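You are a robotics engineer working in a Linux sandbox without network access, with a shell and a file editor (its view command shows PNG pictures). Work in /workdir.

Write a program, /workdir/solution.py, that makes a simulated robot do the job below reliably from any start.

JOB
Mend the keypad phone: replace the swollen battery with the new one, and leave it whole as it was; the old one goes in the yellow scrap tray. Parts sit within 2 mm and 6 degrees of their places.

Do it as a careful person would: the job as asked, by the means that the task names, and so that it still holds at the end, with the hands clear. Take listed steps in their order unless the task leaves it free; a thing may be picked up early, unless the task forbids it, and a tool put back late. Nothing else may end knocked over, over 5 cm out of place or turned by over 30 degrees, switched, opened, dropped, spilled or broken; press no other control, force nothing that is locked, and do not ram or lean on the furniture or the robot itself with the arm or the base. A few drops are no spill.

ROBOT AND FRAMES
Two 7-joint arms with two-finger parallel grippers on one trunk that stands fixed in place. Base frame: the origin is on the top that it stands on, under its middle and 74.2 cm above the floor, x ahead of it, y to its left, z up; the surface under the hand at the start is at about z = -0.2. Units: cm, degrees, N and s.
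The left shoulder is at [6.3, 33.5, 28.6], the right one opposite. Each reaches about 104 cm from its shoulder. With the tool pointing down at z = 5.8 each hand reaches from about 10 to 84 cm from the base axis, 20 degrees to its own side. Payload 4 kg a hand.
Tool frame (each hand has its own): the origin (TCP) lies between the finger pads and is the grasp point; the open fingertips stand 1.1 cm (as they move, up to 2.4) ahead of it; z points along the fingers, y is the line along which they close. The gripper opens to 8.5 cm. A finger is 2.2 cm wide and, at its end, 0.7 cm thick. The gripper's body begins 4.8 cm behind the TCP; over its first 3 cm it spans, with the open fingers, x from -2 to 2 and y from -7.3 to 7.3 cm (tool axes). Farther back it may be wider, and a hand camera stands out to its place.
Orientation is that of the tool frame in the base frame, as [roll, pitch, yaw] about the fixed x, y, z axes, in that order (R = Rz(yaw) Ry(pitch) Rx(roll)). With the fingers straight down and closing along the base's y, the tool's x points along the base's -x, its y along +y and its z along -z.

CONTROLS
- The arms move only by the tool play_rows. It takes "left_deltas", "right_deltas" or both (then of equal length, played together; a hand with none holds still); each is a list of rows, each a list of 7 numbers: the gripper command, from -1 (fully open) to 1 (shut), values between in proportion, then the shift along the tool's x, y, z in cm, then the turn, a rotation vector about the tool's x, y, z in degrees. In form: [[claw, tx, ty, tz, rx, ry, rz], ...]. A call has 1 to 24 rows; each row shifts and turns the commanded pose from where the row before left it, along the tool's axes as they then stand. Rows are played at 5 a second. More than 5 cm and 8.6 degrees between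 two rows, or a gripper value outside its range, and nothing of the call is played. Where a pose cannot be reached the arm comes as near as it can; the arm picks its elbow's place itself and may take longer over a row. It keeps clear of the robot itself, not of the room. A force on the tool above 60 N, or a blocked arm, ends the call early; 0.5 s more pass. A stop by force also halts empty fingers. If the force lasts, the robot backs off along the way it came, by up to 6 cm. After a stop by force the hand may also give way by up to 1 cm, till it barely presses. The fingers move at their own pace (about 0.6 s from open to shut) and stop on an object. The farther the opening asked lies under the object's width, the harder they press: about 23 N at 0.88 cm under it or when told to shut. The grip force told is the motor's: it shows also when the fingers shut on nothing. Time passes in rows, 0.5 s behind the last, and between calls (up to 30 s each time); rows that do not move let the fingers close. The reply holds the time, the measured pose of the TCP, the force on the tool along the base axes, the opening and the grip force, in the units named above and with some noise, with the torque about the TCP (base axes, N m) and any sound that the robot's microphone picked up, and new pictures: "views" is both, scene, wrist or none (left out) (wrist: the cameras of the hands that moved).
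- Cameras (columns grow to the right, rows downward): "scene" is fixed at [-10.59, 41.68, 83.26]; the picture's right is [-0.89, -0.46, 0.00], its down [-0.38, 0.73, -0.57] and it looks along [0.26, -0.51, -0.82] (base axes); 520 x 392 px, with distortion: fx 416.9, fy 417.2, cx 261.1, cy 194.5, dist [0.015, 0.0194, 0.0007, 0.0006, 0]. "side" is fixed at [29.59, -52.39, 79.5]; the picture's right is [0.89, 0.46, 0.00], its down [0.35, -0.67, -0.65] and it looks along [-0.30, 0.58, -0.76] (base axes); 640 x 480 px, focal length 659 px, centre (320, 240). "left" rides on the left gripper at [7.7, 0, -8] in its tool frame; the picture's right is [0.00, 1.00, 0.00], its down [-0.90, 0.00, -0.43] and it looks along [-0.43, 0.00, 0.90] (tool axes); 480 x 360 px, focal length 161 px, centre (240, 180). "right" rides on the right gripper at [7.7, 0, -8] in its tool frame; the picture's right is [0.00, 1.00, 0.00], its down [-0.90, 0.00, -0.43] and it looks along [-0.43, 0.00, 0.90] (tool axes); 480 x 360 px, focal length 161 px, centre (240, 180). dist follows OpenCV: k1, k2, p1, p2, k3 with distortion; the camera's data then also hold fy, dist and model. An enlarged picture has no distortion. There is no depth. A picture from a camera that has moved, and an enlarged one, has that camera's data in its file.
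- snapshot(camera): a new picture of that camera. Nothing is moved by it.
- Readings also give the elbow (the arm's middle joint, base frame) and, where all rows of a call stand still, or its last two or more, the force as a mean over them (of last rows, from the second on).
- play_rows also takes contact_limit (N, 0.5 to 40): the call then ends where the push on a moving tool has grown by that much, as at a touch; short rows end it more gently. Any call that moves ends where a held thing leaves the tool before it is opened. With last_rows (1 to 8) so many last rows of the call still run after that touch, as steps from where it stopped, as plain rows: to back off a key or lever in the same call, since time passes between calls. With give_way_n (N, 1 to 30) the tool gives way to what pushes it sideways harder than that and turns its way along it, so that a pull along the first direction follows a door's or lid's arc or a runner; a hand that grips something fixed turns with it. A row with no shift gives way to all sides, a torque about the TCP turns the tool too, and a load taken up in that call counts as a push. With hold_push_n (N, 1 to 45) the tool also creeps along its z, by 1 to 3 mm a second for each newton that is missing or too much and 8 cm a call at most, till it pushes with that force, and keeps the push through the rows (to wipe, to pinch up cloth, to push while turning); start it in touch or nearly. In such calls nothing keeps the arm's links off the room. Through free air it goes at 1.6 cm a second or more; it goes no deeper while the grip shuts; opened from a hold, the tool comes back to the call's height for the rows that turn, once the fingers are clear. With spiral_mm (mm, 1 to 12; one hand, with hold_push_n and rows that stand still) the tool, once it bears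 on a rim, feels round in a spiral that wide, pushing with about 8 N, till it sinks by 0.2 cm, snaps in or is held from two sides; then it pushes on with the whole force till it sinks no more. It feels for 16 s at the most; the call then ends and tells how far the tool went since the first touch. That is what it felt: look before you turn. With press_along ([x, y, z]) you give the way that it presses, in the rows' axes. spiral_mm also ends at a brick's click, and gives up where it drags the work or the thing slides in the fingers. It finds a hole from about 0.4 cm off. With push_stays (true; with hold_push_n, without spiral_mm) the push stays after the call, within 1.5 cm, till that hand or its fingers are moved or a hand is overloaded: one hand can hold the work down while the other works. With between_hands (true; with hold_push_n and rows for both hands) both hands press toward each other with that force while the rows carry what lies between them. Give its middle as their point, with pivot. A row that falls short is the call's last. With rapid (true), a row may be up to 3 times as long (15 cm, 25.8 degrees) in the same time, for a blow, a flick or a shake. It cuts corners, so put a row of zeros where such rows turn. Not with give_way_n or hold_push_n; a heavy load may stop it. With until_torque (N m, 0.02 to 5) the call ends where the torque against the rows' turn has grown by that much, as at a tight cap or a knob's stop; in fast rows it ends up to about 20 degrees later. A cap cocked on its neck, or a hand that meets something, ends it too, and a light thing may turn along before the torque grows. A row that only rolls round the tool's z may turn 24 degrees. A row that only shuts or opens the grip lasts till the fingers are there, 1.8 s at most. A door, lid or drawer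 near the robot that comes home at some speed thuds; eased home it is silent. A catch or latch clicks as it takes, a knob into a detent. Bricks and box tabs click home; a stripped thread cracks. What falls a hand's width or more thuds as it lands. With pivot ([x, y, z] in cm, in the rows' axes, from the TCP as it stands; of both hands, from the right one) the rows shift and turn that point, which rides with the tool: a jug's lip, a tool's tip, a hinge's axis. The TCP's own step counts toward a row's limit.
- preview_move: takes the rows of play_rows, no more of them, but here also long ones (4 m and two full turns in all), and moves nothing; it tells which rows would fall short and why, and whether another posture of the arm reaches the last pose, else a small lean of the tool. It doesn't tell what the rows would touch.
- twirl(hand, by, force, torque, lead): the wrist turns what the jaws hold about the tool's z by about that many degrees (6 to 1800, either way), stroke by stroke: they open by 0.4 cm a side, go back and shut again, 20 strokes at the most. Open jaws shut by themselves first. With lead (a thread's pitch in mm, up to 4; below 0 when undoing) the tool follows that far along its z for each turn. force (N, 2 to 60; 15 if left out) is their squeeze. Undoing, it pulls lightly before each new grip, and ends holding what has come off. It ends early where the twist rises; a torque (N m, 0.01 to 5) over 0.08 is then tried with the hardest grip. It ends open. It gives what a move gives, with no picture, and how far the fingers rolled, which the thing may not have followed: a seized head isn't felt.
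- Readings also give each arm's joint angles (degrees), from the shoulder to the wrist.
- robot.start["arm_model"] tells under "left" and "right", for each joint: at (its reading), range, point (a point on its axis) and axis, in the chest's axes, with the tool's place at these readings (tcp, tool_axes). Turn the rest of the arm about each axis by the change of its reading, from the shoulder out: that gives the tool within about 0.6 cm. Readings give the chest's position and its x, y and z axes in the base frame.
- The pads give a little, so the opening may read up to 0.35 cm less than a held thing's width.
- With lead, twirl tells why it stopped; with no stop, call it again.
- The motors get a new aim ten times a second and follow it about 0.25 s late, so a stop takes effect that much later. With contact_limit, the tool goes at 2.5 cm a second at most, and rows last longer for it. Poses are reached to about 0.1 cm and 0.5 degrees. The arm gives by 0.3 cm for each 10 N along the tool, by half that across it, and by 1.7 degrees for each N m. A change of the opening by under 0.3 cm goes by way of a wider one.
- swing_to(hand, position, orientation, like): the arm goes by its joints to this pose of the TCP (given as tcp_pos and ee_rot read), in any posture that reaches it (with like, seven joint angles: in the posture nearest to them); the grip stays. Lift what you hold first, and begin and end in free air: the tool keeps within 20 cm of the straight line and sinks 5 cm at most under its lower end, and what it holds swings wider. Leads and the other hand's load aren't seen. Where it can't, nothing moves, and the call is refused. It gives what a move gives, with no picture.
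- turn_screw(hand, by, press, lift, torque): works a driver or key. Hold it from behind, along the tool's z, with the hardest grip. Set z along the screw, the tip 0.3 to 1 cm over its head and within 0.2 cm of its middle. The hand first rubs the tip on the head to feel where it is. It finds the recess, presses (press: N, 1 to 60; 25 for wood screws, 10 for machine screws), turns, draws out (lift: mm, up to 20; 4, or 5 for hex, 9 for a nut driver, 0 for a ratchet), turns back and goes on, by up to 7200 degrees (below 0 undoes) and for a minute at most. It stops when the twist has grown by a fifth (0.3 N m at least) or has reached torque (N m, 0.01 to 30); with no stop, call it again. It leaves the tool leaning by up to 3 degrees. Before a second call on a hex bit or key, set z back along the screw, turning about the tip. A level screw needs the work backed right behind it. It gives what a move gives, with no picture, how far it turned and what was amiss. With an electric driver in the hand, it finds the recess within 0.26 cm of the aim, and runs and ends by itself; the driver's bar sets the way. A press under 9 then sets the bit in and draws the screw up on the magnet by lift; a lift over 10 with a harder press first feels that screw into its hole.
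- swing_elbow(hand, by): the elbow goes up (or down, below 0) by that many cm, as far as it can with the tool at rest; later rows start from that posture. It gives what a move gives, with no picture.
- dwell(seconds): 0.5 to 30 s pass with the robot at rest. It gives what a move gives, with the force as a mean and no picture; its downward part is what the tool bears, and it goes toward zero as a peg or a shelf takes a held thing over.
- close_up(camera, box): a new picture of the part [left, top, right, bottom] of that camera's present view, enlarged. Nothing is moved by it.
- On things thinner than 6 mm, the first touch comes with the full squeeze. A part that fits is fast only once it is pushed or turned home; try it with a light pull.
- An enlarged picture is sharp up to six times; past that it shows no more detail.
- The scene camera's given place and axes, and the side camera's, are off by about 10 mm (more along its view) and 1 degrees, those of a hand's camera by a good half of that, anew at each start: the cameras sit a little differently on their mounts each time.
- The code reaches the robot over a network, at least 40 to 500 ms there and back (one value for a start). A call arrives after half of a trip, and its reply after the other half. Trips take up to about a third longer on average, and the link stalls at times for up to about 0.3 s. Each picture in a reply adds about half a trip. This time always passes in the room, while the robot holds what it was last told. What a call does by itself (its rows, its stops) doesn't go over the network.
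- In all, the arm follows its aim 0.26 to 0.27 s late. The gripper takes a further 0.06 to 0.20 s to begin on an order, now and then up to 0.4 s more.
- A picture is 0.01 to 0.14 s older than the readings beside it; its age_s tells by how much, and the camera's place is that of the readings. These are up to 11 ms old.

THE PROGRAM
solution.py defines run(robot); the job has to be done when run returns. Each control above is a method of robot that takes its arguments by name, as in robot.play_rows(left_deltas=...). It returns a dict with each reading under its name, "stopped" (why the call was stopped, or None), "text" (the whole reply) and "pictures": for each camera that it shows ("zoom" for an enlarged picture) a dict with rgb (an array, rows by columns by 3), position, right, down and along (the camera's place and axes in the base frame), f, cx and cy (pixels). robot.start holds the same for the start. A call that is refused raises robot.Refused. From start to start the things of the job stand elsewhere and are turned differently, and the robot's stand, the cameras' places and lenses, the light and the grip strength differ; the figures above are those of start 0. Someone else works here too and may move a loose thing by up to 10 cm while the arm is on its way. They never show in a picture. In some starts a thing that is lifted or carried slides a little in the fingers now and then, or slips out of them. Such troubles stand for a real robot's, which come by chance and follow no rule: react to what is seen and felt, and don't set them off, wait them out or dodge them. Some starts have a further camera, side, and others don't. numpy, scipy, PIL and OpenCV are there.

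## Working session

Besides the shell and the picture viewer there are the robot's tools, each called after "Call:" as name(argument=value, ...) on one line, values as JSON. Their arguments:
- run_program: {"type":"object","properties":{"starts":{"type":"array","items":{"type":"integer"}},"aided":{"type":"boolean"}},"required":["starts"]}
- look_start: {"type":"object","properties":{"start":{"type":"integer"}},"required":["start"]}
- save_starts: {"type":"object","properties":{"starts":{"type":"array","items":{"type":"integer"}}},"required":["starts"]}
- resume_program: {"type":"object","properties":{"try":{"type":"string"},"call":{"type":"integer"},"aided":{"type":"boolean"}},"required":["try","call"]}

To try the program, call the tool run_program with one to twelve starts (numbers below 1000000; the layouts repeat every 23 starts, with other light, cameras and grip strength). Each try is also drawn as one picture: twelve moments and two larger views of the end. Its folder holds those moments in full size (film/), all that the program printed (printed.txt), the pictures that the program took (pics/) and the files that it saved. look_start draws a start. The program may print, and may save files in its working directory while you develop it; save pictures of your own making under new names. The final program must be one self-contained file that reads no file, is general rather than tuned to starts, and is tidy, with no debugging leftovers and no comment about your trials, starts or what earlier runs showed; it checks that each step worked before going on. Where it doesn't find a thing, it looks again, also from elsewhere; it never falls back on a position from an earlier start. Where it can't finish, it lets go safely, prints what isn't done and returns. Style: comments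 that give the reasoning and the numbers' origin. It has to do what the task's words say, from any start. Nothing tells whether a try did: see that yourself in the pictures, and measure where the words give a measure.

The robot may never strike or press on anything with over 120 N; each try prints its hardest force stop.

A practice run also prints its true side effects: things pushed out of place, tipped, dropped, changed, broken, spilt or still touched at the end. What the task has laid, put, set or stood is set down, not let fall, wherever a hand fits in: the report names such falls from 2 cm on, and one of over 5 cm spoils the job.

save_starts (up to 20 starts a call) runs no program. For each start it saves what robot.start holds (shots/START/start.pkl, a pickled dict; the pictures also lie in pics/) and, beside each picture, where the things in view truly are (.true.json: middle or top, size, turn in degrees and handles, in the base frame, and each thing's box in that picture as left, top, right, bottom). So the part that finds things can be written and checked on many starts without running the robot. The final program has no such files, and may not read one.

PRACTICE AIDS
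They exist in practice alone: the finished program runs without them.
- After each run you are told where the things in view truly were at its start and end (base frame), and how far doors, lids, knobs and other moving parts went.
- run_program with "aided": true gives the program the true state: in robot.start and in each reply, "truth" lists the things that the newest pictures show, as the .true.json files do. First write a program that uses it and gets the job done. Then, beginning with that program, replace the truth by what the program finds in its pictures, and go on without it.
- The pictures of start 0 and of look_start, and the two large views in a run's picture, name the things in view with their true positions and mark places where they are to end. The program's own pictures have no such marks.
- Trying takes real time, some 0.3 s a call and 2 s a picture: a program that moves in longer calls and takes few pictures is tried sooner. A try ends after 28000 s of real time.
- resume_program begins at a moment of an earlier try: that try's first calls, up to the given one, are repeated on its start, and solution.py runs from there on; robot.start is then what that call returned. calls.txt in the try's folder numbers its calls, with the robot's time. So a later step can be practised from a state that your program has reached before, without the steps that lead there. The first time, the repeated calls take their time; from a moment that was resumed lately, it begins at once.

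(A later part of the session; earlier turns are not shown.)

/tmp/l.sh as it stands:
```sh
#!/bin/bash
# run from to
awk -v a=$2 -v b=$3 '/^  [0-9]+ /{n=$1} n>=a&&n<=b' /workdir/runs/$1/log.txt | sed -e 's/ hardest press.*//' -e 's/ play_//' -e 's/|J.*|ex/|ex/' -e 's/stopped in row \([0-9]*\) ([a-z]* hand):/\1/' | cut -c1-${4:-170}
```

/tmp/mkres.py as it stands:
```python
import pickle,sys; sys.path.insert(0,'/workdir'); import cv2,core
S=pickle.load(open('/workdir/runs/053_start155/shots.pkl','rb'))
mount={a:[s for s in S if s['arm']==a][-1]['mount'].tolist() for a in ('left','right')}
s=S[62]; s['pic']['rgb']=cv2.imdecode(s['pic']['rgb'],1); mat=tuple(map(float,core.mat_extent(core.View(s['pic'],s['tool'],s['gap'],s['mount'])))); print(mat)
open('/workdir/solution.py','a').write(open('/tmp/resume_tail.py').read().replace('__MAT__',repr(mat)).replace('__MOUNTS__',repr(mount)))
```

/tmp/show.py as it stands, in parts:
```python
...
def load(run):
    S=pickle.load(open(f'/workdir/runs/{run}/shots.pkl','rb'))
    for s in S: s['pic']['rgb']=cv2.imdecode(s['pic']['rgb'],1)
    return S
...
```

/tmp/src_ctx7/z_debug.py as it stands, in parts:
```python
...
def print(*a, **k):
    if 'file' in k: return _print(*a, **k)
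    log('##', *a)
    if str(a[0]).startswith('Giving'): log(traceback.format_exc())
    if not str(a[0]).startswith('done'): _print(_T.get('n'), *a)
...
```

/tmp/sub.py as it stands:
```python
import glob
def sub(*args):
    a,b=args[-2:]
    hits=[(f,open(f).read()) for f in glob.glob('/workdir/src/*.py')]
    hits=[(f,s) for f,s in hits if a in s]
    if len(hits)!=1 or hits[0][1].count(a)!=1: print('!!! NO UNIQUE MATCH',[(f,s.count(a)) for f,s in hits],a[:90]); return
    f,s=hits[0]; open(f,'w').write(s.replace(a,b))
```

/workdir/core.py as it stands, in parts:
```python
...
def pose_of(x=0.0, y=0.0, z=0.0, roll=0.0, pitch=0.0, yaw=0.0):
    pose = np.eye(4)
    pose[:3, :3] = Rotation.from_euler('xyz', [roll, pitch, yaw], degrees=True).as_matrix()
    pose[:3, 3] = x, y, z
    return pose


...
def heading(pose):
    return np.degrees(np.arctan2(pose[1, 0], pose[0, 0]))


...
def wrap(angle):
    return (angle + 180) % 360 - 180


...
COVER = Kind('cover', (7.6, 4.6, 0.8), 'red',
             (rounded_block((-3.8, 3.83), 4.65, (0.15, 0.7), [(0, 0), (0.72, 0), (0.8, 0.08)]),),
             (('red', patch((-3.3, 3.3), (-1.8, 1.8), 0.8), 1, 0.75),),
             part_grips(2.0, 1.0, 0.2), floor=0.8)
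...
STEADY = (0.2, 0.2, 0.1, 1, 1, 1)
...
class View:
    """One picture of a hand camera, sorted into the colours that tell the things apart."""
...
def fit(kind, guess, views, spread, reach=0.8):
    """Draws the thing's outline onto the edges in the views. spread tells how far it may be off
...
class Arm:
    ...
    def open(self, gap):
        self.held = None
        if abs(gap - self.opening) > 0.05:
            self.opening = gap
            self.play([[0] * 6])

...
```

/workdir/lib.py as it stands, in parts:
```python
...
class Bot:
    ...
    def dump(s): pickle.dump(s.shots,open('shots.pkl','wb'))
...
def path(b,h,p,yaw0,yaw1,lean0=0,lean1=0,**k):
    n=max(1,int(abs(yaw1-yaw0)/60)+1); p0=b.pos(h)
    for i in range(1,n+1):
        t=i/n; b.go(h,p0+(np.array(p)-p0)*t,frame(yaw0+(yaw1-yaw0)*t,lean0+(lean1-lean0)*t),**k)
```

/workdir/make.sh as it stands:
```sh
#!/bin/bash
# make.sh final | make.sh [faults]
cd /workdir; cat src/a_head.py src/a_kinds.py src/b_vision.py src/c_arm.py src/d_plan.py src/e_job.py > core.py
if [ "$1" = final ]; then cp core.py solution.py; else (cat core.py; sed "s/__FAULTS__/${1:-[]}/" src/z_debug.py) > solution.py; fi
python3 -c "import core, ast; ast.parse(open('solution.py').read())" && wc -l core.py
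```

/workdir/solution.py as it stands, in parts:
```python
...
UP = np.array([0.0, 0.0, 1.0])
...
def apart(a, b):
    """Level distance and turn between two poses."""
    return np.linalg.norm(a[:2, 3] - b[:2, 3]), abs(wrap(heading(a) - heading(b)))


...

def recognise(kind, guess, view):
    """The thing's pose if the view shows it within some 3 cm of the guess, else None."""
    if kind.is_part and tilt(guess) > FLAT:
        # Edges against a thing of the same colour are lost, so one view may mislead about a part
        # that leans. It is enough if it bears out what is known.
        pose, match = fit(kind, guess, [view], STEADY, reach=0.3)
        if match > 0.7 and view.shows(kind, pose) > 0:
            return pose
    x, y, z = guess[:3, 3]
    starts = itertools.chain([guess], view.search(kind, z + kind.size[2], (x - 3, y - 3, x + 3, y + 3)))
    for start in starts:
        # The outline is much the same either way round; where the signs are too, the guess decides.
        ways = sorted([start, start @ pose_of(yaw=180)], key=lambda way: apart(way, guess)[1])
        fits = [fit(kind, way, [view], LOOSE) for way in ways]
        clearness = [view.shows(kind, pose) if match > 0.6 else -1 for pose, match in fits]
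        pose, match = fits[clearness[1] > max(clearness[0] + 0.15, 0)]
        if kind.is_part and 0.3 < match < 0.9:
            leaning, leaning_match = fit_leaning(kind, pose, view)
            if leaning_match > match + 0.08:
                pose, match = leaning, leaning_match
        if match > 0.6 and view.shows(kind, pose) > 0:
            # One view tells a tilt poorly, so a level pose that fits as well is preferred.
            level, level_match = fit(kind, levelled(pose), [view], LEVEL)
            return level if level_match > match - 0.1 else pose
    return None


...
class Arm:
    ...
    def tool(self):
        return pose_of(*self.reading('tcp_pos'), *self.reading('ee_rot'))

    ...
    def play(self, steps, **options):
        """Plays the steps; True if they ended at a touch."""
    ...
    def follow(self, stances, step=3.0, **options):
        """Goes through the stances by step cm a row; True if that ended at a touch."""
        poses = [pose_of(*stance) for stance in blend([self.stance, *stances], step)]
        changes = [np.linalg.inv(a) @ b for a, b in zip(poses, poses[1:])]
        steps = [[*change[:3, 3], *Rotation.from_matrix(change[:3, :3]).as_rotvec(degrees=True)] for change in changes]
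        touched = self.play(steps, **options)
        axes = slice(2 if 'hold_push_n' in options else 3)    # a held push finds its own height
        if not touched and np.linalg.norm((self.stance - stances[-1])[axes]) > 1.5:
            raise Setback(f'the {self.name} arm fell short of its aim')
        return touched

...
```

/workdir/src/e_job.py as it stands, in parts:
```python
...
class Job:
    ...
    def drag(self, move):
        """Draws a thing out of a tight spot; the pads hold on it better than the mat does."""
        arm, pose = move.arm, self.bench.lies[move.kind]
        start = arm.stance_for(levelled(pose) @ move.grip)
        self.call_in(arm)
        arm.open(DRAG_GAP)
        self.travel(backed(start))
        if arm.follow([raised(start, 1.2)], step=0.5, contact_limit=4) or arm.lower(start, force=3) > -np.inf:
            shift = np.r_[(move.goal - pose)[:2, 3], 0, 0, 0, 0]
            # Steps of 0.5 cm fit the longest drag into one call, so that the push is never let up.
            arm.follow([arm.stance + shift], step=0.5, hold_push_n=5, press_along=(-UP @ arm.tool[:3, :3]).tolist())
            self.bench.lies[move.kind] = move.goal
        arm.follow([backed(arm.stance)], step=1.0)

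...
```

```bash
cd /workdir; /tmp/l.sh 056_start155 7 24 150 | grep -v "tray\|open phone" | cut -c1-150; ./make.sh
```

```text
  7 LOOK #5 cover
    SEE cover (6.55 1.26 0.36 | -0.0 -0.0 -116.5) TRUE (6.6 1.2 0.0 | tilt 0 yaw -116.0) match 0.93 signs [1.]
    FIT cover (6.55 1.33 0.00 | -0.0 -0.0 -116.5) from (6.55 1.26 0.00 | 0.0 0.0 -116.5) TRUE (6.6 1.2 0.0 | tilt 0 yaw -116.0) match 0.99 shows 0.25
    PLAN None 0.1s
    PLAN None 0.1s
    PLAN None 1.6s
    PLAN_DRAG ('right', '(-2.69 -0.04 3.43 | 180.0 20.0 168.0)', '(15.00 5.25 0.00 | 0.0 0.0 -116.5)') 8.4s
  8 367s r 17.03 -1.95 25.92 | 179.9 0.2 -180.0 |F -0.5 |g 1.0 0.0 |ex 8 
  9 373s r 11.16 5.29 13.83 | 179.7 20.2 51.8 |F -0.2 |g 1.0 0.1 |ex 9 
  10 374s r 8.89 5.34 9.06 | 179.7 20.2 51.8 |F -0.2 |g 1.0 0.0 |ex 8 
  11 377s r 7.66 3.76 4.63 | -179.7 20.1 51.5 |F 0.2 |g 1.0 0.1 |ex 8 
  12 378s r 7.66 3.77 4.34 | -179.7 20.1 51.5 |F 1.1 |g 1.0 0.1 |ex 8 
  13 380s r 7.61 3.74 4.12 | 179.8 20.2 51.3 |F 0.0 |g 1.0 0.0 |ex 8 
  14 381s r 7.76 3.7 3.79 | 179.8 20.2 51.3 |F -0.4 |g 1.0 0.1 |ex 9 
  15 383s r 7.86 3.82 3.46 | -179.9 19.5 51.4 |F 0.4 |g 1.0 0.1 |ex 8 3 touch
    LOWER 0.028515250594213004 0.0s
  16 387s r 16.2 7.73 2.66 | -179.8 19.7 51.5 |F 4.9 |g 0.98 0.0 |ex 13 
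  17 389s r 17.58 9.22 8.2 | -179.9 19.5 51.4 |F 0.4 |g 1.0 0.1 |ex 13 
  18 394s r 17.06 -1.84 26.08 | 179.7 0.1 -179.6 |F -0.1 |g 1.0 0.0 |ex 9 
  21 LOOK #8 cover
    SEE cover (10.96 3.35 0.04 | -0.0 -0.0 65.0) TRUE (11.0 3.3 0.0 | tilt 0 yaw -115.0) match 0.92 signs [1.]
    FIT cover (10.96 3.36 0.00 | 0.0 -0.0 65.0) from (10.96 3.35 0.00 | 0.0 0.0 65.0) TRUE (11.0 3.3 0.0 | tilt 0 yaw -115.0) match 0.92 shows 0.25
    PLAN None 0.1s
    PLAN ('right', '(3.00 0.00 2.37 | 180.0 0.0 0.0)', '(10.96 3.36 0.00 | 0.0 0.0 65.0)') 0.8s
  22 400s r 17.08 -1.88 26.05 | -179.9 -0.2 -179.8 |F -0.5 |g 5.76 0.1 |ex 9 
  23 404s r 12.17 6.1 8.3 | -180.0 0.2 65.0 |F 0.6 |g 5.76 0.0 |ex 7 
  24 LOOK #9 cover
    SEE cover (10.82 3.05 -0.08 | -0.1 -3.1 65.2) TRUE (11.0 3.3 0.0 | tilt 0 yaw -115.0) match 0.94 signs [0.97]
    FIT cover (10.80 3.01 -0.00 | 0.0 -0.0 65.1) from (10.82 3.05 0.00 | 0.0 0.0 65.2) TRUE (11.0 3.3 0.0 | tilt 0 yaw -115.0) match 0.71 shows 0.22
1655 core.py
```

```bash
cd /workdir; cat > /tmp/v6.py <<'E'
import sys,glob; sys.path.insert(0,'/tmp'); sys.path.insert(0,'/workdir')
import pickle,cv2,numpy as np,time
from core import *
np.set_printoptions(precision=2,suppress=True,linewidth=200)
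runs=sorted(glob.glob('/workdir/runs/05[23]_*')+glob.glob('/workdir/runs/04[168]_*')+glob.glob('/workdir/runs/03[789]_*')+glob.glob('/workdir/runs/056_*'))[int(sys.argv[1])::2]
out=[]
for run in runs:
  try: S=pickle.load(open(run+'/shots.pkl','rb'))
  except Exception: continue
  k=0
  for i,s in enumerate(S):
    t=(s['truth'] or {}).get('battery cover')
    poses=[p for n,p in s['fits'] if n=='cover' and p is not None]
    if s['kind']!='cover' or s['held']=='cover' or not poses or t is None: continue
    pose=poses[0]
    if np.hypot(*(pose[:2,3]-t['centre'][:2]))>1.2: continue
    k+=1
    if k>14: break
    if abs(wrap(heading(pose)-t['yaw']))>90: pose=pose@pose_of(yaw=180); fl=1
    else: fl=0
    pic=dict(s['pic']); pic['rgb']=cv2.imdecode(pic['rgb'],1); v=View(pic,s['tool'],s['gap'],s['mount'])
    out.append((run[-12:],i,fl,t['tilt'],t['centre'][2],v.camera[2,3],pose,s['pic'],s['tool'],s['gap'],s['mount'],[fit(COVER,w,[v],STEADY,reach=.4)[1] for w in (pose,pose@pose_of(yaw=180))]))
pickle.dump(out,open(f'/tmp/cov{sys.argv[1]}.pkl','wb'))
E
(python3 /tmp/v6.py 0 & python3 /tmp/v6.py 1; wait); python3 - <<'E'
import pickle,numpy as np
np.set_printoptions(precision=3,suppress=True,linewidth=200)
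D=pickle.load(open('/tmp/cov0.pkl','rb'))+pickle.load(open('/tmp/cov1.pkl','rb'))
d=np.array([o[-1][0]-o[-1][1] for o in D]); flat=np.array([o[3]<3 and o[4]<.5 for o in D]); near=np.array([o[5]<24 for o in D])
print(len(D),'flipped in runs:',sorted({o[0] for o in D if o[2]}))
for n,m in (('flat near',flat&near),('flat far',flat&~near),('other near',~flat&near),('other far',~flat&~near)): print(n,m.sum(),np.percentile(d[m],[0,1,5,25,50,75,100]))
E
```

```text
608 flipped in runs: ['056_start155']
flat near 74 [0.048 0.049 0.057 0.084 0.107 0.115 0.115]
flat far 441 [0.    0.041 0.057 0.066 0.082 0.09  0.16 ]
other near 63 [-0.033 -0.028  0.014  0.057  0.082  0.09   0.131]
other far 30 [0.016 0.019 0.025 0.043 0.066 0.074 0.115]
```

```bash
cd /workdir; python3 - <<'E'
import sys; sys.path.insert(0,'/tmp')
from sub import sub
sub('''            return level if level_match > match - 0.1 else pose
''','''            pose = level if level_match > match - 0.1 else pose
            return right_way_round(pose, guess, view) if kind is COVER else pose
''')
sub('''def recognise(kind, guess, view):
    """''','''def right_way_round(cover, guess, view):
    """Only its corners tell the cover's ends apart: square at one, round at the other. They make
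    up a tenth of its outline; unless about half of that speaks against the guess, it stands."""
    ways = sorted([cover, cover @ pose_of(yaw=180)], key=lambda way: apart(way, guess)[1])
    same, turned = (fit(COVER, way, [view], STEADY, reach=0.4)[1] for way in ways)
    return ways[int(turned > same + 0.04)]


def recognise(kind, guess, view):
    """''')
s=open('/workdir/src/e_job.py').read(); a=s.index("            shift = np.r_[(move.goal - pose)"); b=s.index("            self.bench.lies[move.kind] = move.goal")
s=s[:a]+'''            axes = arm.tool[:3, :3]
            step = np.r_[(move.goal - pose)[:2, 3], 0] @ axes / 20
            # The push builds up during four rows at rest.
            arm.play([[0] * 6] * 4 + [[*step, 0, 0, 0]] * 20, hold_push_n=5, press_along=(-UP @ axes).tolist())
'''+s[b:]
open('/workdir/src/e_job.py','w').write(s)
sub('''        axes = slice(2 if 'hold_push_n' in options else 3)    # a held push finds its own height
        if not touched and np.linalg.norm((self.stance - stances[-1])[axes]) > 1.5:''','''        if not touched and np.linalg.norm((self.stance - stances[-1])[:3]) > 1.5:''')
E
./make.sh; python3 /tmp/mkres.py; sed -i 's/COVER: pose_of(14.6, 5.9, yaw=-115.4)/COVER: pose_of(14.6, 5.9, yaw=65)/' solution.py
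```

```text
1664 core.py
(-3.0, -27.75, 22.5, 28.0)
```

Call:
resume_program(try="053_start155", call=184, aided=true)

```text
start 155: the program ran to its end; ended at 547 s after 97 calls; force stops 0; side effects: none; picture: runs/057_start155/film.png
truly, at the start (base frame, cm): red keypad phone middle [12.5, 1.6, 0.9], turned -96.0 degrees; new battery middle [12.5, -17.0, 1.5], turned -90.0 degrees; battery cover middle [12.4, 0.0, 1.3], turned -96.0 degrees; scrap top [8.7, 17.2, 0.4], turned -73.0 degrees; leaflet middle [34.8, 2.4, 13.1], turned -89.0 degrees; enamel mug middle [37.0, -31.0, 3.8], turned -125.0 degrees; yellow scrap tray middle [8.7, 17.2, 1.5], turned -73.0 degrees; sticky notes middle [35.0, 48.0, 0.3], turned -73.0 degrees
truly, at the end (base frame, cm): red keypad phone middle [12.4, 1.7, 0.9], turned -96.0 degrees; new battery middle [12.3, 0.2, 1.2], turned -96.0 degrees; battery cover middle [12.2, 0.1, 1.3], turned -96.0 degrees; swollen battery middle [8.6, 17.3, 0.7], turned -146.0 degrees; scrap top [8.7, 17.2, 0.4], turned -73.0 degrees; enamel mug middle [37.0, -31.0, 3.8], turned -125.0 degrees; bench supply middle [12.9, -51.5, 6.6], turned -90.0 degrees; sticky notes middle [35.0, 48.0, 0.3], turned -73.0 degrees; yellow scrap tray middle [8.7, 17.2, 1.5], turned -73.0 degrees; leaflet middle [34.8, 2.4, 13.1], turned -89.0 degrees; back shell middle [4.2, 57.5, 1.4], turned -90.0 degrees; red plug middle [-5.5, -47.0, 0.3], turned 0.0 degrees
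cpu 30 looks 23 elbow 19
```

```bash
cd /workdir; /tmp/l.sh 057_start155 4 28 150 | grep -v "tray\|open phone" | cut -c1-130; ./make.sh
```

```text
  4 LOOK #2 cover
    SEE cover None TRUE (6.6 1.2 0.0 | tilt 0 yaw -116.0) 
  5 LOOK #3 None
  6 LOOK #4 cover
    SEE cover (6.55 1.15 1.34 | 37.6 -10.1 62.9) TRUE (6.6 1.2 0.0 | tilt 0 yaw -116.0) match 0.97 signs [0.99]
    FIT cover (6.55 1.33 -0.00 | 0.0 0.0 63.5) from (6.55 1.15 0.00 | 0.0 0.0 62.9) TRUE (6.6 1.2 0.0 | tilt 0 yaw -116.0) match 0
  7 LOOK #5 cover
    SEE cover (6.55 1.39 -0.24 | 0.0 -0.0 63.5) TRUE (6.6 1.2 0.0 | tilt 0 yaw -116.0) match 0.90 signs [1.]
    FIT cover (6.55 1.34 -0.00 | 0.0 0.0 63.5) from (6.55 1.39 0.00 | 0.0 0.0 63.5) TRUE (6.6 1.2 0.0 | tilt 0 yaw -116.0) match 0
    PLAN None 0.1s
    PLAN None 0.1s
    PLAN None 1.5s
    PLAN_DRAG ('right', '(2.69 0.00 3.43 | 180.0 20.0 0.0)', '(15.00 5.25 0.00 | 0.0 0.0 63.5)') 8.1s
  8 368s r 17.01 -1.96 25.93 | 179.9 0.2 -180.0 |F 0.1 |g 1.02 0.0 |ex 8 
  9 374s r 9.74 5.51 11.33 | 180.0 20.5 63.6 |F 0.0 |g 1.02 0.0 |ex 8 
  10 375s r 8.52 5.49 8.98 | 180.0 20.4 63.6 |F -0.6 |g 1.02 0.1 |ex 7 
  11 378s r 7.77 3.76 4.67 | 179.8 20.0 63.5 |F 0.1 |g 1.02 0.1 |ex 7 
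  12 379s r 7.75 3.76 4.36 | 179.8 20.0 63.5 |F -1.2 |g 1.02 0.1 |ex 7 
  13 380s r 7.66 3.71 4.04 | -179.7 19.7 63.7 |F -0.3 |g 1.02 0.1 |ex 7 
  14 382s r 7.82 3.75 3.74 | 179.8 20.0 63.1 |F -0.1 |g 1.02 0.0 |ex 7 
  15 383s r 7.83 3.79 3.47 | 179.8 20.0 63.3 |F 0.4 |g 1.02 0.0 |ex 7 3 touch
    LOWER 0.03851650581622801 0.0s
  16 389s r 16.18 7.55 2.63 | -179.8 20.3 63.5 |F 6.0 |g 0.94 0.1 |ex 12 
  17 391s r 17.17 9.43 8.14 | -179.8 20.0 63.6 |F 0.4 |g 1.02 0.0 |ex 12 
  18 395s r 17.07 -2.0 26.02 | 179.8 0.0 180.0 |F -1.0 |g 1.02 0.1 |ex 8 
  21 LOOK #8 cover
    SEE cover None TRUE (10.7 3.5 0.0 | tilt 0 yaw -117.0) 
  22 LOOK #9 None
  23 LOOK #10 cover
    SEE cover (10.64 3.62 0.02 | 0.0 0.0 -117.4) TRUE (10.7 3.5 0.0 | tilt 0 yaw -117.0) match 1.00 signs [1.]
    FIT cover (10.65 3.64 0.00 | 0.0 0.0 -117.4) from (10.64 3.62 0.00 | 0.0 0.0 -117.4) TRUE (10.7 3.5 0.0 | tilt 0 yaw -117.0) m
    PLAN None 0.1s
    PLAN ('right', '(-3.00 0.00 2.37 | 180.0 0.0 180.0)', '(10.65 3.64 0.00 | 0.0 0.0 -117.4)') 0.7s
  24 405s r 17.05 -2.01 26.01 | 180.0 -0.1 179.9 |F 0.4 |g 5.75 0.0 |ex 8 
  25 408s r 12.01 6.39 8.34 | 179.7 0.4 62.6 |F -0.4 |g 5.75 0.1 |ex 7 
  26 LOOK #11 cover
    SEE cover (10.51 3.30 -0.11 | 0.1 3.0 -117.2) TRUE (10.7 3.5 0.0 | tilt 0 yaw -117.0) match 0.99 signs [0.98]
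    FIT cover (10.48 3.27 -0.00 | -0.0 0.0 -117.4) from (10.51 3.30 0.00 | 0.0 0.0 -117.2) TRUE (10.7 3.5 0.0 | tilt 0 yaw -117.0)
  27 412s r 11.9 5.84 3.69 | -179.8 0.1 62.7 |F 0.1 |g 5.75 0.1 |ex 7 
  28 415s r 11.83 6.0 2.37 | -180.0 -0.4 62.7 |F 0.2 |g 5.75 0.0 |ex 7 
1664 core.py
```

Call:
run_program(starts=[161,162,163,164,165,166,167,168,169,170,171,172], aided=true)

```text
start 161: the program ran to its end; ended at 413 s after 220 calls; force stops 0; side effects: none; picture: runs/058_start161/film.png
truly, at the start (base frame, cm): red keypad phone middle [12.1, -2.3, 0.9], turned -110.0 degrees; new battery middle [12.5, -17.0, 1.5], turned -90.0 degrees; battery cover middle [11.6, -3.8, 1.3], turned -110.0 degrees; scrap top [5.0, 14.7, 0.4], turned -126.0 degrees; enamel mug middle [37.0, -31.0, 3.8], turned -125.0 degrees; leaflet middle [34.6, 0.4, 13.1], turned -92.0 degrees; bench supply middle [12.9, -51.5, 6.6], turned -90.0 degrees
truly, at the end (base frame, cm): red keypad phone middle [12.0, -2.4, 0.9], turned -109.0 degrees; new battery middle [11.4, -3.8, 1.2], turned -110.0 degrees; battery cover middle [11.4, -3.9, 1.3], turned -110.0 degrees; swollen battery middle [4.8, 14.7, 0.7], turned -115.0 degrees; scrap top [5.0, 14.7, 0.4], turned -126.0 degrees; enamel mug middle [37.0, -31.0, 3.8], turned -125.0 degrees; bench supply middle [12.9, -51.5, 6.6], turned -90.0 degrees; sticky notes middle [35.0, 48.0, 0.3], turned -73.0 degrees; leaflet middle [34.6, 0.4, 13.1], turned -92.0 degrees; yellow scrap tray middle [5.0, 14.7, 1.5], turned -126.0 degrees; back shell middle [4.2, 57.5, 1.4], turned -90.0 degrees; red plug middle [-5.5, -47.0, 0.3], turned 0.0 degrees
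cpu 40 looks 66 elbow 28

start 162: the program ran to its end; ended at 434 s after 234 calls; force stops 0; side effects: none; picture: runs/058_start162/film.png
truly, at the start (base frame, cm): red keypad phone middle [13.4, 0.2, 0.9], turned -90.0 degrees; new battery middle [12.5, -17.0, 1.5], turned -90.0 degrees; battery cover middle [13.4, -1.4, 1.3], turned -90.0 degrees; scrap top [10.1, 16.2, 0.4], turned -61.0 degrees; enamel mug middle [37.0, -31.0, 3.8], turned -125.0 degrees; leaflet middle [33.8, 3.9, 13.1], turned -90.0 degrees; yellow scrap tray middle [10.1, 16.2, 1.5], turned -61.0 degrees; bench supply middle [12.9, -51.5, 6.6], turned -90.0 degrees
truly, at the end (base frame, cm): red keypad phone middle [13.5, 0.4, 0.9], turned -91.0 degrees; new battery middle [13.5, -1.1, 1.2], turned -91.0 degrees; battery cover middle [13.5, -1.2, 1.3], turned -90.0 degrees; swollen battery middle [10.2, 16.4, 0.7], turned -146.0 degrees; scrap top [10.1, 16.2, 0.4], turned -61.0 degrees; enamel mug middle [37.0, -31.0, 3.8], turned -125.0 degrees; bench supply middle [12.9, -51.5, 6.6], turned -90.0 degrees; sticky notes middle [35.0, 48.0, 0.3], turned -73.0 degrees; leaflet middle [33.8, 3.9, 13.1], turned -90.0 degrees; yellow scrap tray middle [10.1, 16.2, 1.5], turned -61.0 degrees; back shell middle [4.2, 57.5, 1.4], turned -90.0 degrees; red plug middle [-5.5, -47.0, 0.3], turned 0.0 degrees
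cpu 34 looks 66 elbow 28

start 163: the program ran to its end; ended at 448 s after 232 calls; force stops 0; side effects: none; picture: runs/058_start163/film.png
truly, at the start (base frame, cm): red keypad phone middle [17.2, -2.8, 0.9], turned -110.0 degrees; new battery middle [12.5, -17.0, 1.5], turned -90.0 degrees; battery cover middle [16.7, -4.3, 1.3], turned -110.0 degrees; scrap top [13.3, 14.0, 0.4], turned -120.0 degrees; leaflet middle [34.1, 0.0, 13.1], turned -90.0 degrees; enamel mug middle [37.0, -31.0, 3.8], turned -125.0 degrees; yellow scrap tray middle [13.3, 14.0, 1.5], turned -120.0 degrees
truly, at the end (base frame, cm): red keypad phone middle [17.2, -2.8, 0.9], turned -110.0 degrees; new battery middle [16.7, -4.2, 1.2], turned -110.0 degrees; battery cover middle [16.7, -4.3, 1.3], turned -110.0 degrees; swollen battery middle [13.2, 14.1, 0.7], turned -145.0 degrees; scrap top [13.3, 14.0, 0.4], turned -120.0 degrees; enamel mug middle [37.0, -31.0, 3.8], turned -125.0 degrees; bench supply middle [12.9, -51.5, 6.6], turned -90.0 degrees; sticky notes middle [35.0, 48.0, 0.3], turned -73.0 degrees; yellow scrap tray middle [13.3, 14.0, 1.5], turned -120.0 degrees; leaflet middle [34.1, 0.0, 13.1], turned -90.0 degrees; back shell middle [4.2, 57.5, 1.4], turned -90.0 degrees; red plug middle [-5.5, -47.0, 0.3], turned 0.0 degrees
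cpu 43 looks 66 elbow 28

start 164: the program ran to its end; ended at 433 s after 230 calls; force stops 0; side effects: none; picture: runs/058_start164/film.png
truly, at the start (base frame, cm): red keypad phone middle [17.3, 2.4, 0.9], turned -125.0 degrees; new battery middle [12.5, -17.0, 1.5], turned -90.0 degrees; battery cover middle [16.4, 1.1, 1.3], turned -125.0 degrees; scrap top [9.6, 18.7, 0.4], turned -116.0 degrees; leaflet middle [34.1, 0.0, 13.1], turned -90.0 degrees; yellow scrap tray middle [9.6, 18.7, 1.5], turned -116.0 degrees; enamel mug middle [37.0, -31.0, 3.8], turned -125.0 degrees; sticky notes middle [35.0, 48.0, 0.3], turned -73.0 degrees
truly, at the end (base frame, cm): red keypad phone middle [17.4, 2.5, 0.9], turned -125.0 degrees; new battery middle [16.5, 1.3, 1.2], turned -125.0 degrees; battery cover middle [16.5, 1.2, 1.3], turned -125.0 degrees; swollen battery middle [9.6, 18.9, 0.7], turned -145.0 degrees; scrap top [9.6, 18.7, 0.4], turned -116.0 degrees; enamel mug middle [37.0, -31.0, 3.8], turned -125.0 degrees; bench supply middle [12.9, -51.5, 6.6], turned -90.0 degrees; sticky notes middle [35.0, 48.0, 0.3], turned -73.0 degrees; yellow scrap tray middle [9.6, 18.7, 1.5], turned -116.0 degrees; leaflet middle [34.1, 0.0, 13.1], turned -90.0 degrees; back shell middle [4.2, 57.5, 1.4], turned -90.0 degrees; red plug middle [-5.5, -47.0, 0.3], turned 0.0 degrees
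cpu 35 looks 66 elbow 28

start 165: the program ran to its end; ended at 413 s after 226 calls; force stops 0; side effects: none; picture: runs/058_start165/film.png
truly, at the start (base frame, cm): red keypad phone middle [16.2, 1.6, 0.9], turned -69.0 degrees; new battery middle [12.5, -17.0, 1.5], turned -90.0 degrees; battery cover middle [16.8, 0.1, 1.3], turned -69.0 degrees; scrap top [4.8, 13.8, 0.4], turned -93.0 degrees; leaflet middle [34.6, 7.4, 13.1], turned -89.0 degrees; enamel mug middle [37.0, -31.0, 3.8], turned -125.0 degrees; yellow scrap tray middle [4.8, 13.8, 1.5], turned -93.0 degrees; sticky notes middle [35.0, 48.0, 0.3], turned -73.0 degrees
truly, at the end (base frame, cm): red keypad phone middle [16.2, 1.7, 0.9], turned -69.0 degrees; new battery middle [16.8, 0.3, 1.2], turned -69.0 degrees; battery cover middle [16.8, 0.2, 1.3], turned -70.0 degrees; swollen battery middle [4.8, 13.9, 0.7], turned -144.0 degrees; scrap top [4.8, 13.8, 0.4], turned -93.0 degrees; enamel mug middle [37.0, -31.0, 3.8], turned -125.0 degrees; bench supply middle [12.9, -51.5, 6.6], turned -90.0 degrees; sticky notes middle [35.0, 48.0, 0.3], turned -73.0 degrees; leaflet middle [34.6, 7.4, 13.1], turned -89.0 degrees; yellow scrap tray middle [4.8, 13.8, 1.5], turned -93.0 degrees; back shell middle [4.2, 57.5, 1.4], turned -90.0 degrees; red plug middle [-5.5, -47.0, 0.3], turned 0.0 degrees
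cpu 35 looks 66 elbow 27

start 166: the program ran to its end; ended at 593 s after 284 calls; force stops 0; side effects: none; picture: runs/058_start166/film.png
truly, at the start (base frame, cm): red keypad phone middle [9.9, -0.4, 0.9], turned -93.0 degrees; new battery middle [12.5, -17.0, 1.5], turned -90.0 degrees; battery cover middle [9.8, -2.0, 1.3], turned -93.0 degrees; scrap top [4.8, 14.5, 0.4], turned -104.0 degrees; leaflet middle [34.8, 2.5, 13.1], turned -89.0 degrees; enamel mug middle [37.0, -31.0, 3.8], turned -125.0 degrees
truly, at the end (base frame, cm): red keypad phone middle [9.9, -0.4, 0.9], turned -92.0 degrees; new battery middle [9.9, -1.9, 1.2], turned -92.0 degrees; battery cover middle [9.9, -2.0, 1.3], turned -92.0 degrees; swollen battery middle [4.9, 14.7, 0.7], turned -114.0 degrees; scrap top [4.8, 14.5, 0.4], turned -104.0 degrees; enamel mug middle [37.0, -31.0, 3.8], turned -125.0 degrees; bench supply middle [12.9, -51.5, 6.6], turned -90.0 degrees; sticky notes middle [35.0, 48.0, 0.3], turned -73.0 degrees; leaflet middle [34.8, 2.5, 13.1], turned -89.0 degrees; yellow scrap tray middle [4.8, 14.5, 1.5], turned -104.0 degrees; back shell middle [4.2, 57.5, 1.4], turned -90.0 degrees; red plug middle [-5.5, -47.0, 0.3], turned 0.0 degrees
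120 the swollen battery slipped out of the fingers
172 the new battery slipped out of the fingers
cpu 58 looks 88 elbow 28

start 167: the simulator could not run this start; take another

start 168: the program ran to its end; ended at 396 s after 229 calls; force stops 0; side effects: none; picture: runs/058_start168/film.png
truly, at the start (base frame, cm): red keypad phone middle [10.9, -0.5, 0.9], turned -81.0 degrees; new battery middle [12.5, -17.0, 1.5], turned -90.0 degrees; battery cover middle [11.1, -2.1, 1.3], turned -81.0 degrees; scrap top [2.7, 14.1, 0.4], turned -81.0 degrees; leaflet middle [33.8, 2.7, 13.1], turned -93.0 degrees; enamel mug middle [37.0, -31.0, 3.8], turned -125.0 degrees
truly, at the end (base frame, cm): red keypad phone middle [10.8, -0.4, 0.9], turned -83.0 degrees; new battery middle [11.0, -1.9, 1.2], turned -83.0 degrees; battery cover middle [11.0, -2.0, 1.3], turned -82.0 degrees; swollen battery middle [2.7, 14.2, 0.7], turned -146.0 degrees; scrap top [2.7, 14.1, 0.4], turned -81.0 degrees; enamel mug middle [37.0, -31.0, 3.8], turned -125.0 degrees; bench supply middle [12.9, -51.5, 6.6], turned -90.0 degrees; sticky notes middle [35.0, 48.0, 0.3], turned -73.0 degrees; leaflet middle [33.8, 2.7, 13.1], turned -93.0 degrees; back shell middle [4.2, 57.5, 1.4], turned -90.0 degrees; yellow scrap tray middle [2.7, 14.1, 1.5], turned -81.0 degrees; red plug middle [-5.5, -47.0, 0.3], turned 0.0 degrees
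cpu 37 looks 66 elbow 28

start 169: the program ran to its end; ended at 434 s after 237 calls; force stops 0; side effects: none; picture: runs/058_start169/film.png
truly, at the start (base frame, cm): red keypad phone middle [11.8, -4.9, 0.9], turned -97.0 degrees; new battery middle [12.5, -17.0, 1.5], turned -90.0 degrees; battery cover middle [11.6, -6.5, 1.3], turned -97.0 degrees; scrap top [9.2, 18.5, 0.4], turned -116.0 degrees; leaflet middle [33.2, 3.6, 13.1], turned -89.0 degrees; enamel mug middle [37.0, -31.0, 3.8], turned -125.0 degrees; bench supply middle [12.9, -51.5, 6.6], turned -90.0 degrees
truly, at the end (base frame, cm): red keypad phone middle [11.6, -4.7, 0.9], turned -98.0 degrees; new battery middle [11.4, -6.2, 1.2], turned -98.0 degrees; battery cover middle [11.4, -6.3, 1.3], turned -98.0 degrees; swollen battery middle [9.0, 18.7, 0.7], turned -145.0 degrees; scrap top [9.2, 18.5, 0.4], turned -116.0 degrees; enamel mug middle [37.0, -31.0, 3.8], turned -125.0 degrees; bench supply middle [12.9, -51.5, 6.6], turned -90.0 degrees; sticky notes middle [35.0, 48.0, 0.3], turned -73.0 degrees; yellow scrap tray middle [9.2, 18.5, 1.5], turned -116.0 degrees; leaflet middle [33.2, 3.6, 13.1], turned -89.0 degrees; back shell middle [4.2, 57.5, 1.4], turned -90.0 degrees; red plug middle [-5.5, -47.0, 0.3], turned 0.0 degrees
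cpu 39 looks 72 elbow 28

start 170: the program ran to its end; ended at 403 s after 234 calls; force stops 0; side effects: none; picture: runs/058_start170/film.png
truly, at the start (base frame, cm): red keypad phone middle [13.0, -3.4, 0.9], turned -127.0 degrees; new battery middle [12.5, -17.0, 1.5], turned -90.0 degrees; battery cover middle [12.0, -4.7, 1.3], turned -127.0 degrees; scrap top [8.6, 13.8, 0.4], turned -86.0 degrees; leaflet middle [32.7, -0.2, 13.1], turned -91.0 degrees; enamel mug middle [37.0, -31.0, 3.8], turned -125.0 degrees; yellow scrap tray middle [8.6, 13.8, 1.5], turned -86.0 degrees
truly, at the end (base frame, cm): red keypad phone middle [13.0, -3.4, 0.9], turned -127.0 degrees; new battery middle [12.1, -4.6, 1.2], turned -127.0 degrees; battery cover middle [12.0, -4.7, 1.3], turned -127.0 degrees; swollen battery middle [8.5, 13.9, 0.7], turned -144.0 degrees; scrap top [8.6, 13.8, 0.4], turned -86.0 degrees; enamel mug middle [37.0, -31.0, 3.8], turned -125.0 degrees; bench supply middle [12.9, -51.5, 6.6], turned -90.0 degrees; sticky notes middle [35.0, 48.0, 0.3], turned -73.0 degrees; yellow scrap tray middle [8.6, 13.8, 1.5], turned -86.0 degrees; leaflet middle [32.7, -0.2, 13.1], turned -91.0 degrees; back shell middle [4.2, 57.5, 1.4], turned -90.0 degrees; red plug middle [-5.5, -47.0, 0.3], turned 0.0 degrees
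212 the phone slipped out of the fingers
cpu 39 looks 69 elbow 28

start 171: the program ran to its end; ended at 399 s after 232 calls; force stops 0; side effects: none; picture: runs/058_start171/film.png
truly, at the start (base frame, cm): red keypad phone middle [11.7, -2.5, 0.9], turned -61.0 degrees; new battery middle [12.5, -17.0, 1.5], turned -90.0 degrees; battery cover middle [12.4, -3.9, 1.3], turned -61.0 degrees; scrap top [10.5, 16.1, 0.4], turned -101.0 degrees; enamel mug middle [37.0, -31.0, 3.8], turned -125.0 degrees; leaflet middle [33.2, 1.0, 13.1], turned -92.0 degrees; yellow scrap tray middle [10.5, 16.1, 1.5], turned -101.0 degrees; bench supply middle [12.9, -51.5, 6.6], turned -90.0 degrees
truly, at the end (base frame, cm): red keypad phone middle [11.6, -2.5, 0.9], turned -61.0 degrees; new battery middle [12.3, -3.7, 1.2], turned -61.0 degrees; battery cover middle [12.4, -3.9, 1.3], turned -61.0 degrees; swollen battery middle [10.5, 16.0, 0.7], turned -145.0 degrees; scrap top [10.5, 16.1, 0.4], turned -101.0 degrees; enamel mug middle [37.0, -31.0, 3.8], turned -125.0 degrees; bench supply middle [12.9, -51.5, 6.6], turned -90.0 degrees; sticky notes middle [35.0, 48.0, 0.3], turned -73.0 degrees; yellow scrap tray middle [10.5, 16.1, 1.5], turned -101.0 degrees; leaflet middle [33.2, 1.0, 13.1], turned -92.0 degrees; back shell middle [4.2, 57.5, 1.4], turned -90.0 degrees; red plug middle [-5.5, -47.0, 0.3], turned 0.0 degrees
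cpu 36 looks 66 elbow 28

start 172: the program ran to its end; ended at 458 s after 224 calls; force stops 0; side effects: none; picture: runs/058_start172/film.png
truly, at the start (base frame, cm): red keypad phone middle [14.9, -1.2, 0.9], turned -100.0 degrees; new battery middle [12.5, -17.0, 1.5], turned -90.0 degrees; battery cover middle [14.7, -2.8, 1.3], turned -100.0 degrees; scrap top [10.1, 14.7, 0.4], turned -100.0 degrees; leaflet middle [34.4, 0.8, 13.1], turned -89.0 degrees; enamel mug middle [37.0, -31.0, 3.8], turned -125.0 degrees; yellow scrap tray middle [10.1, 14.7, 1.5], turned -100.0 degrees
truly, at the end (base frame, cm): red keypad phone middle [14.8, -1.3, 0.9], turned -99.0 degrees; new battery middle [14.6, -2.8, 1.2], turned -99.0 degrees; battery cover middle [14.5, -2.9, 1.3], turned -99.0 degrees; swollen battery middle [10.1, 14.8, 0.7], turned -143.0 degrees; scrap top [10.1, 14.7, 0.4], turned -100.0 degrees; enamel mug middle [37.0, -31.0, 3.8], turned -125.0 degrees; bench supply middle [12.9, -51.5, 6.6], turned -90.0 degrees; sticky notes middle [35.0, 48.0, 0.3], turned -73.0 degrees; yellow scrap tray middle [10.1, 14.7, 1.5], turned -100.0 degrees; leaflet middle [34.4, 0.8, 13.1], turned -89.0 degrees; back shell middle [4.2, 57.5, 1.4], turned -90.0 degrees; red plug middle [-5.5, -47.0, 0.3], turned 0.0 degrees
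cpu 36 looks 66 elbow 27
```

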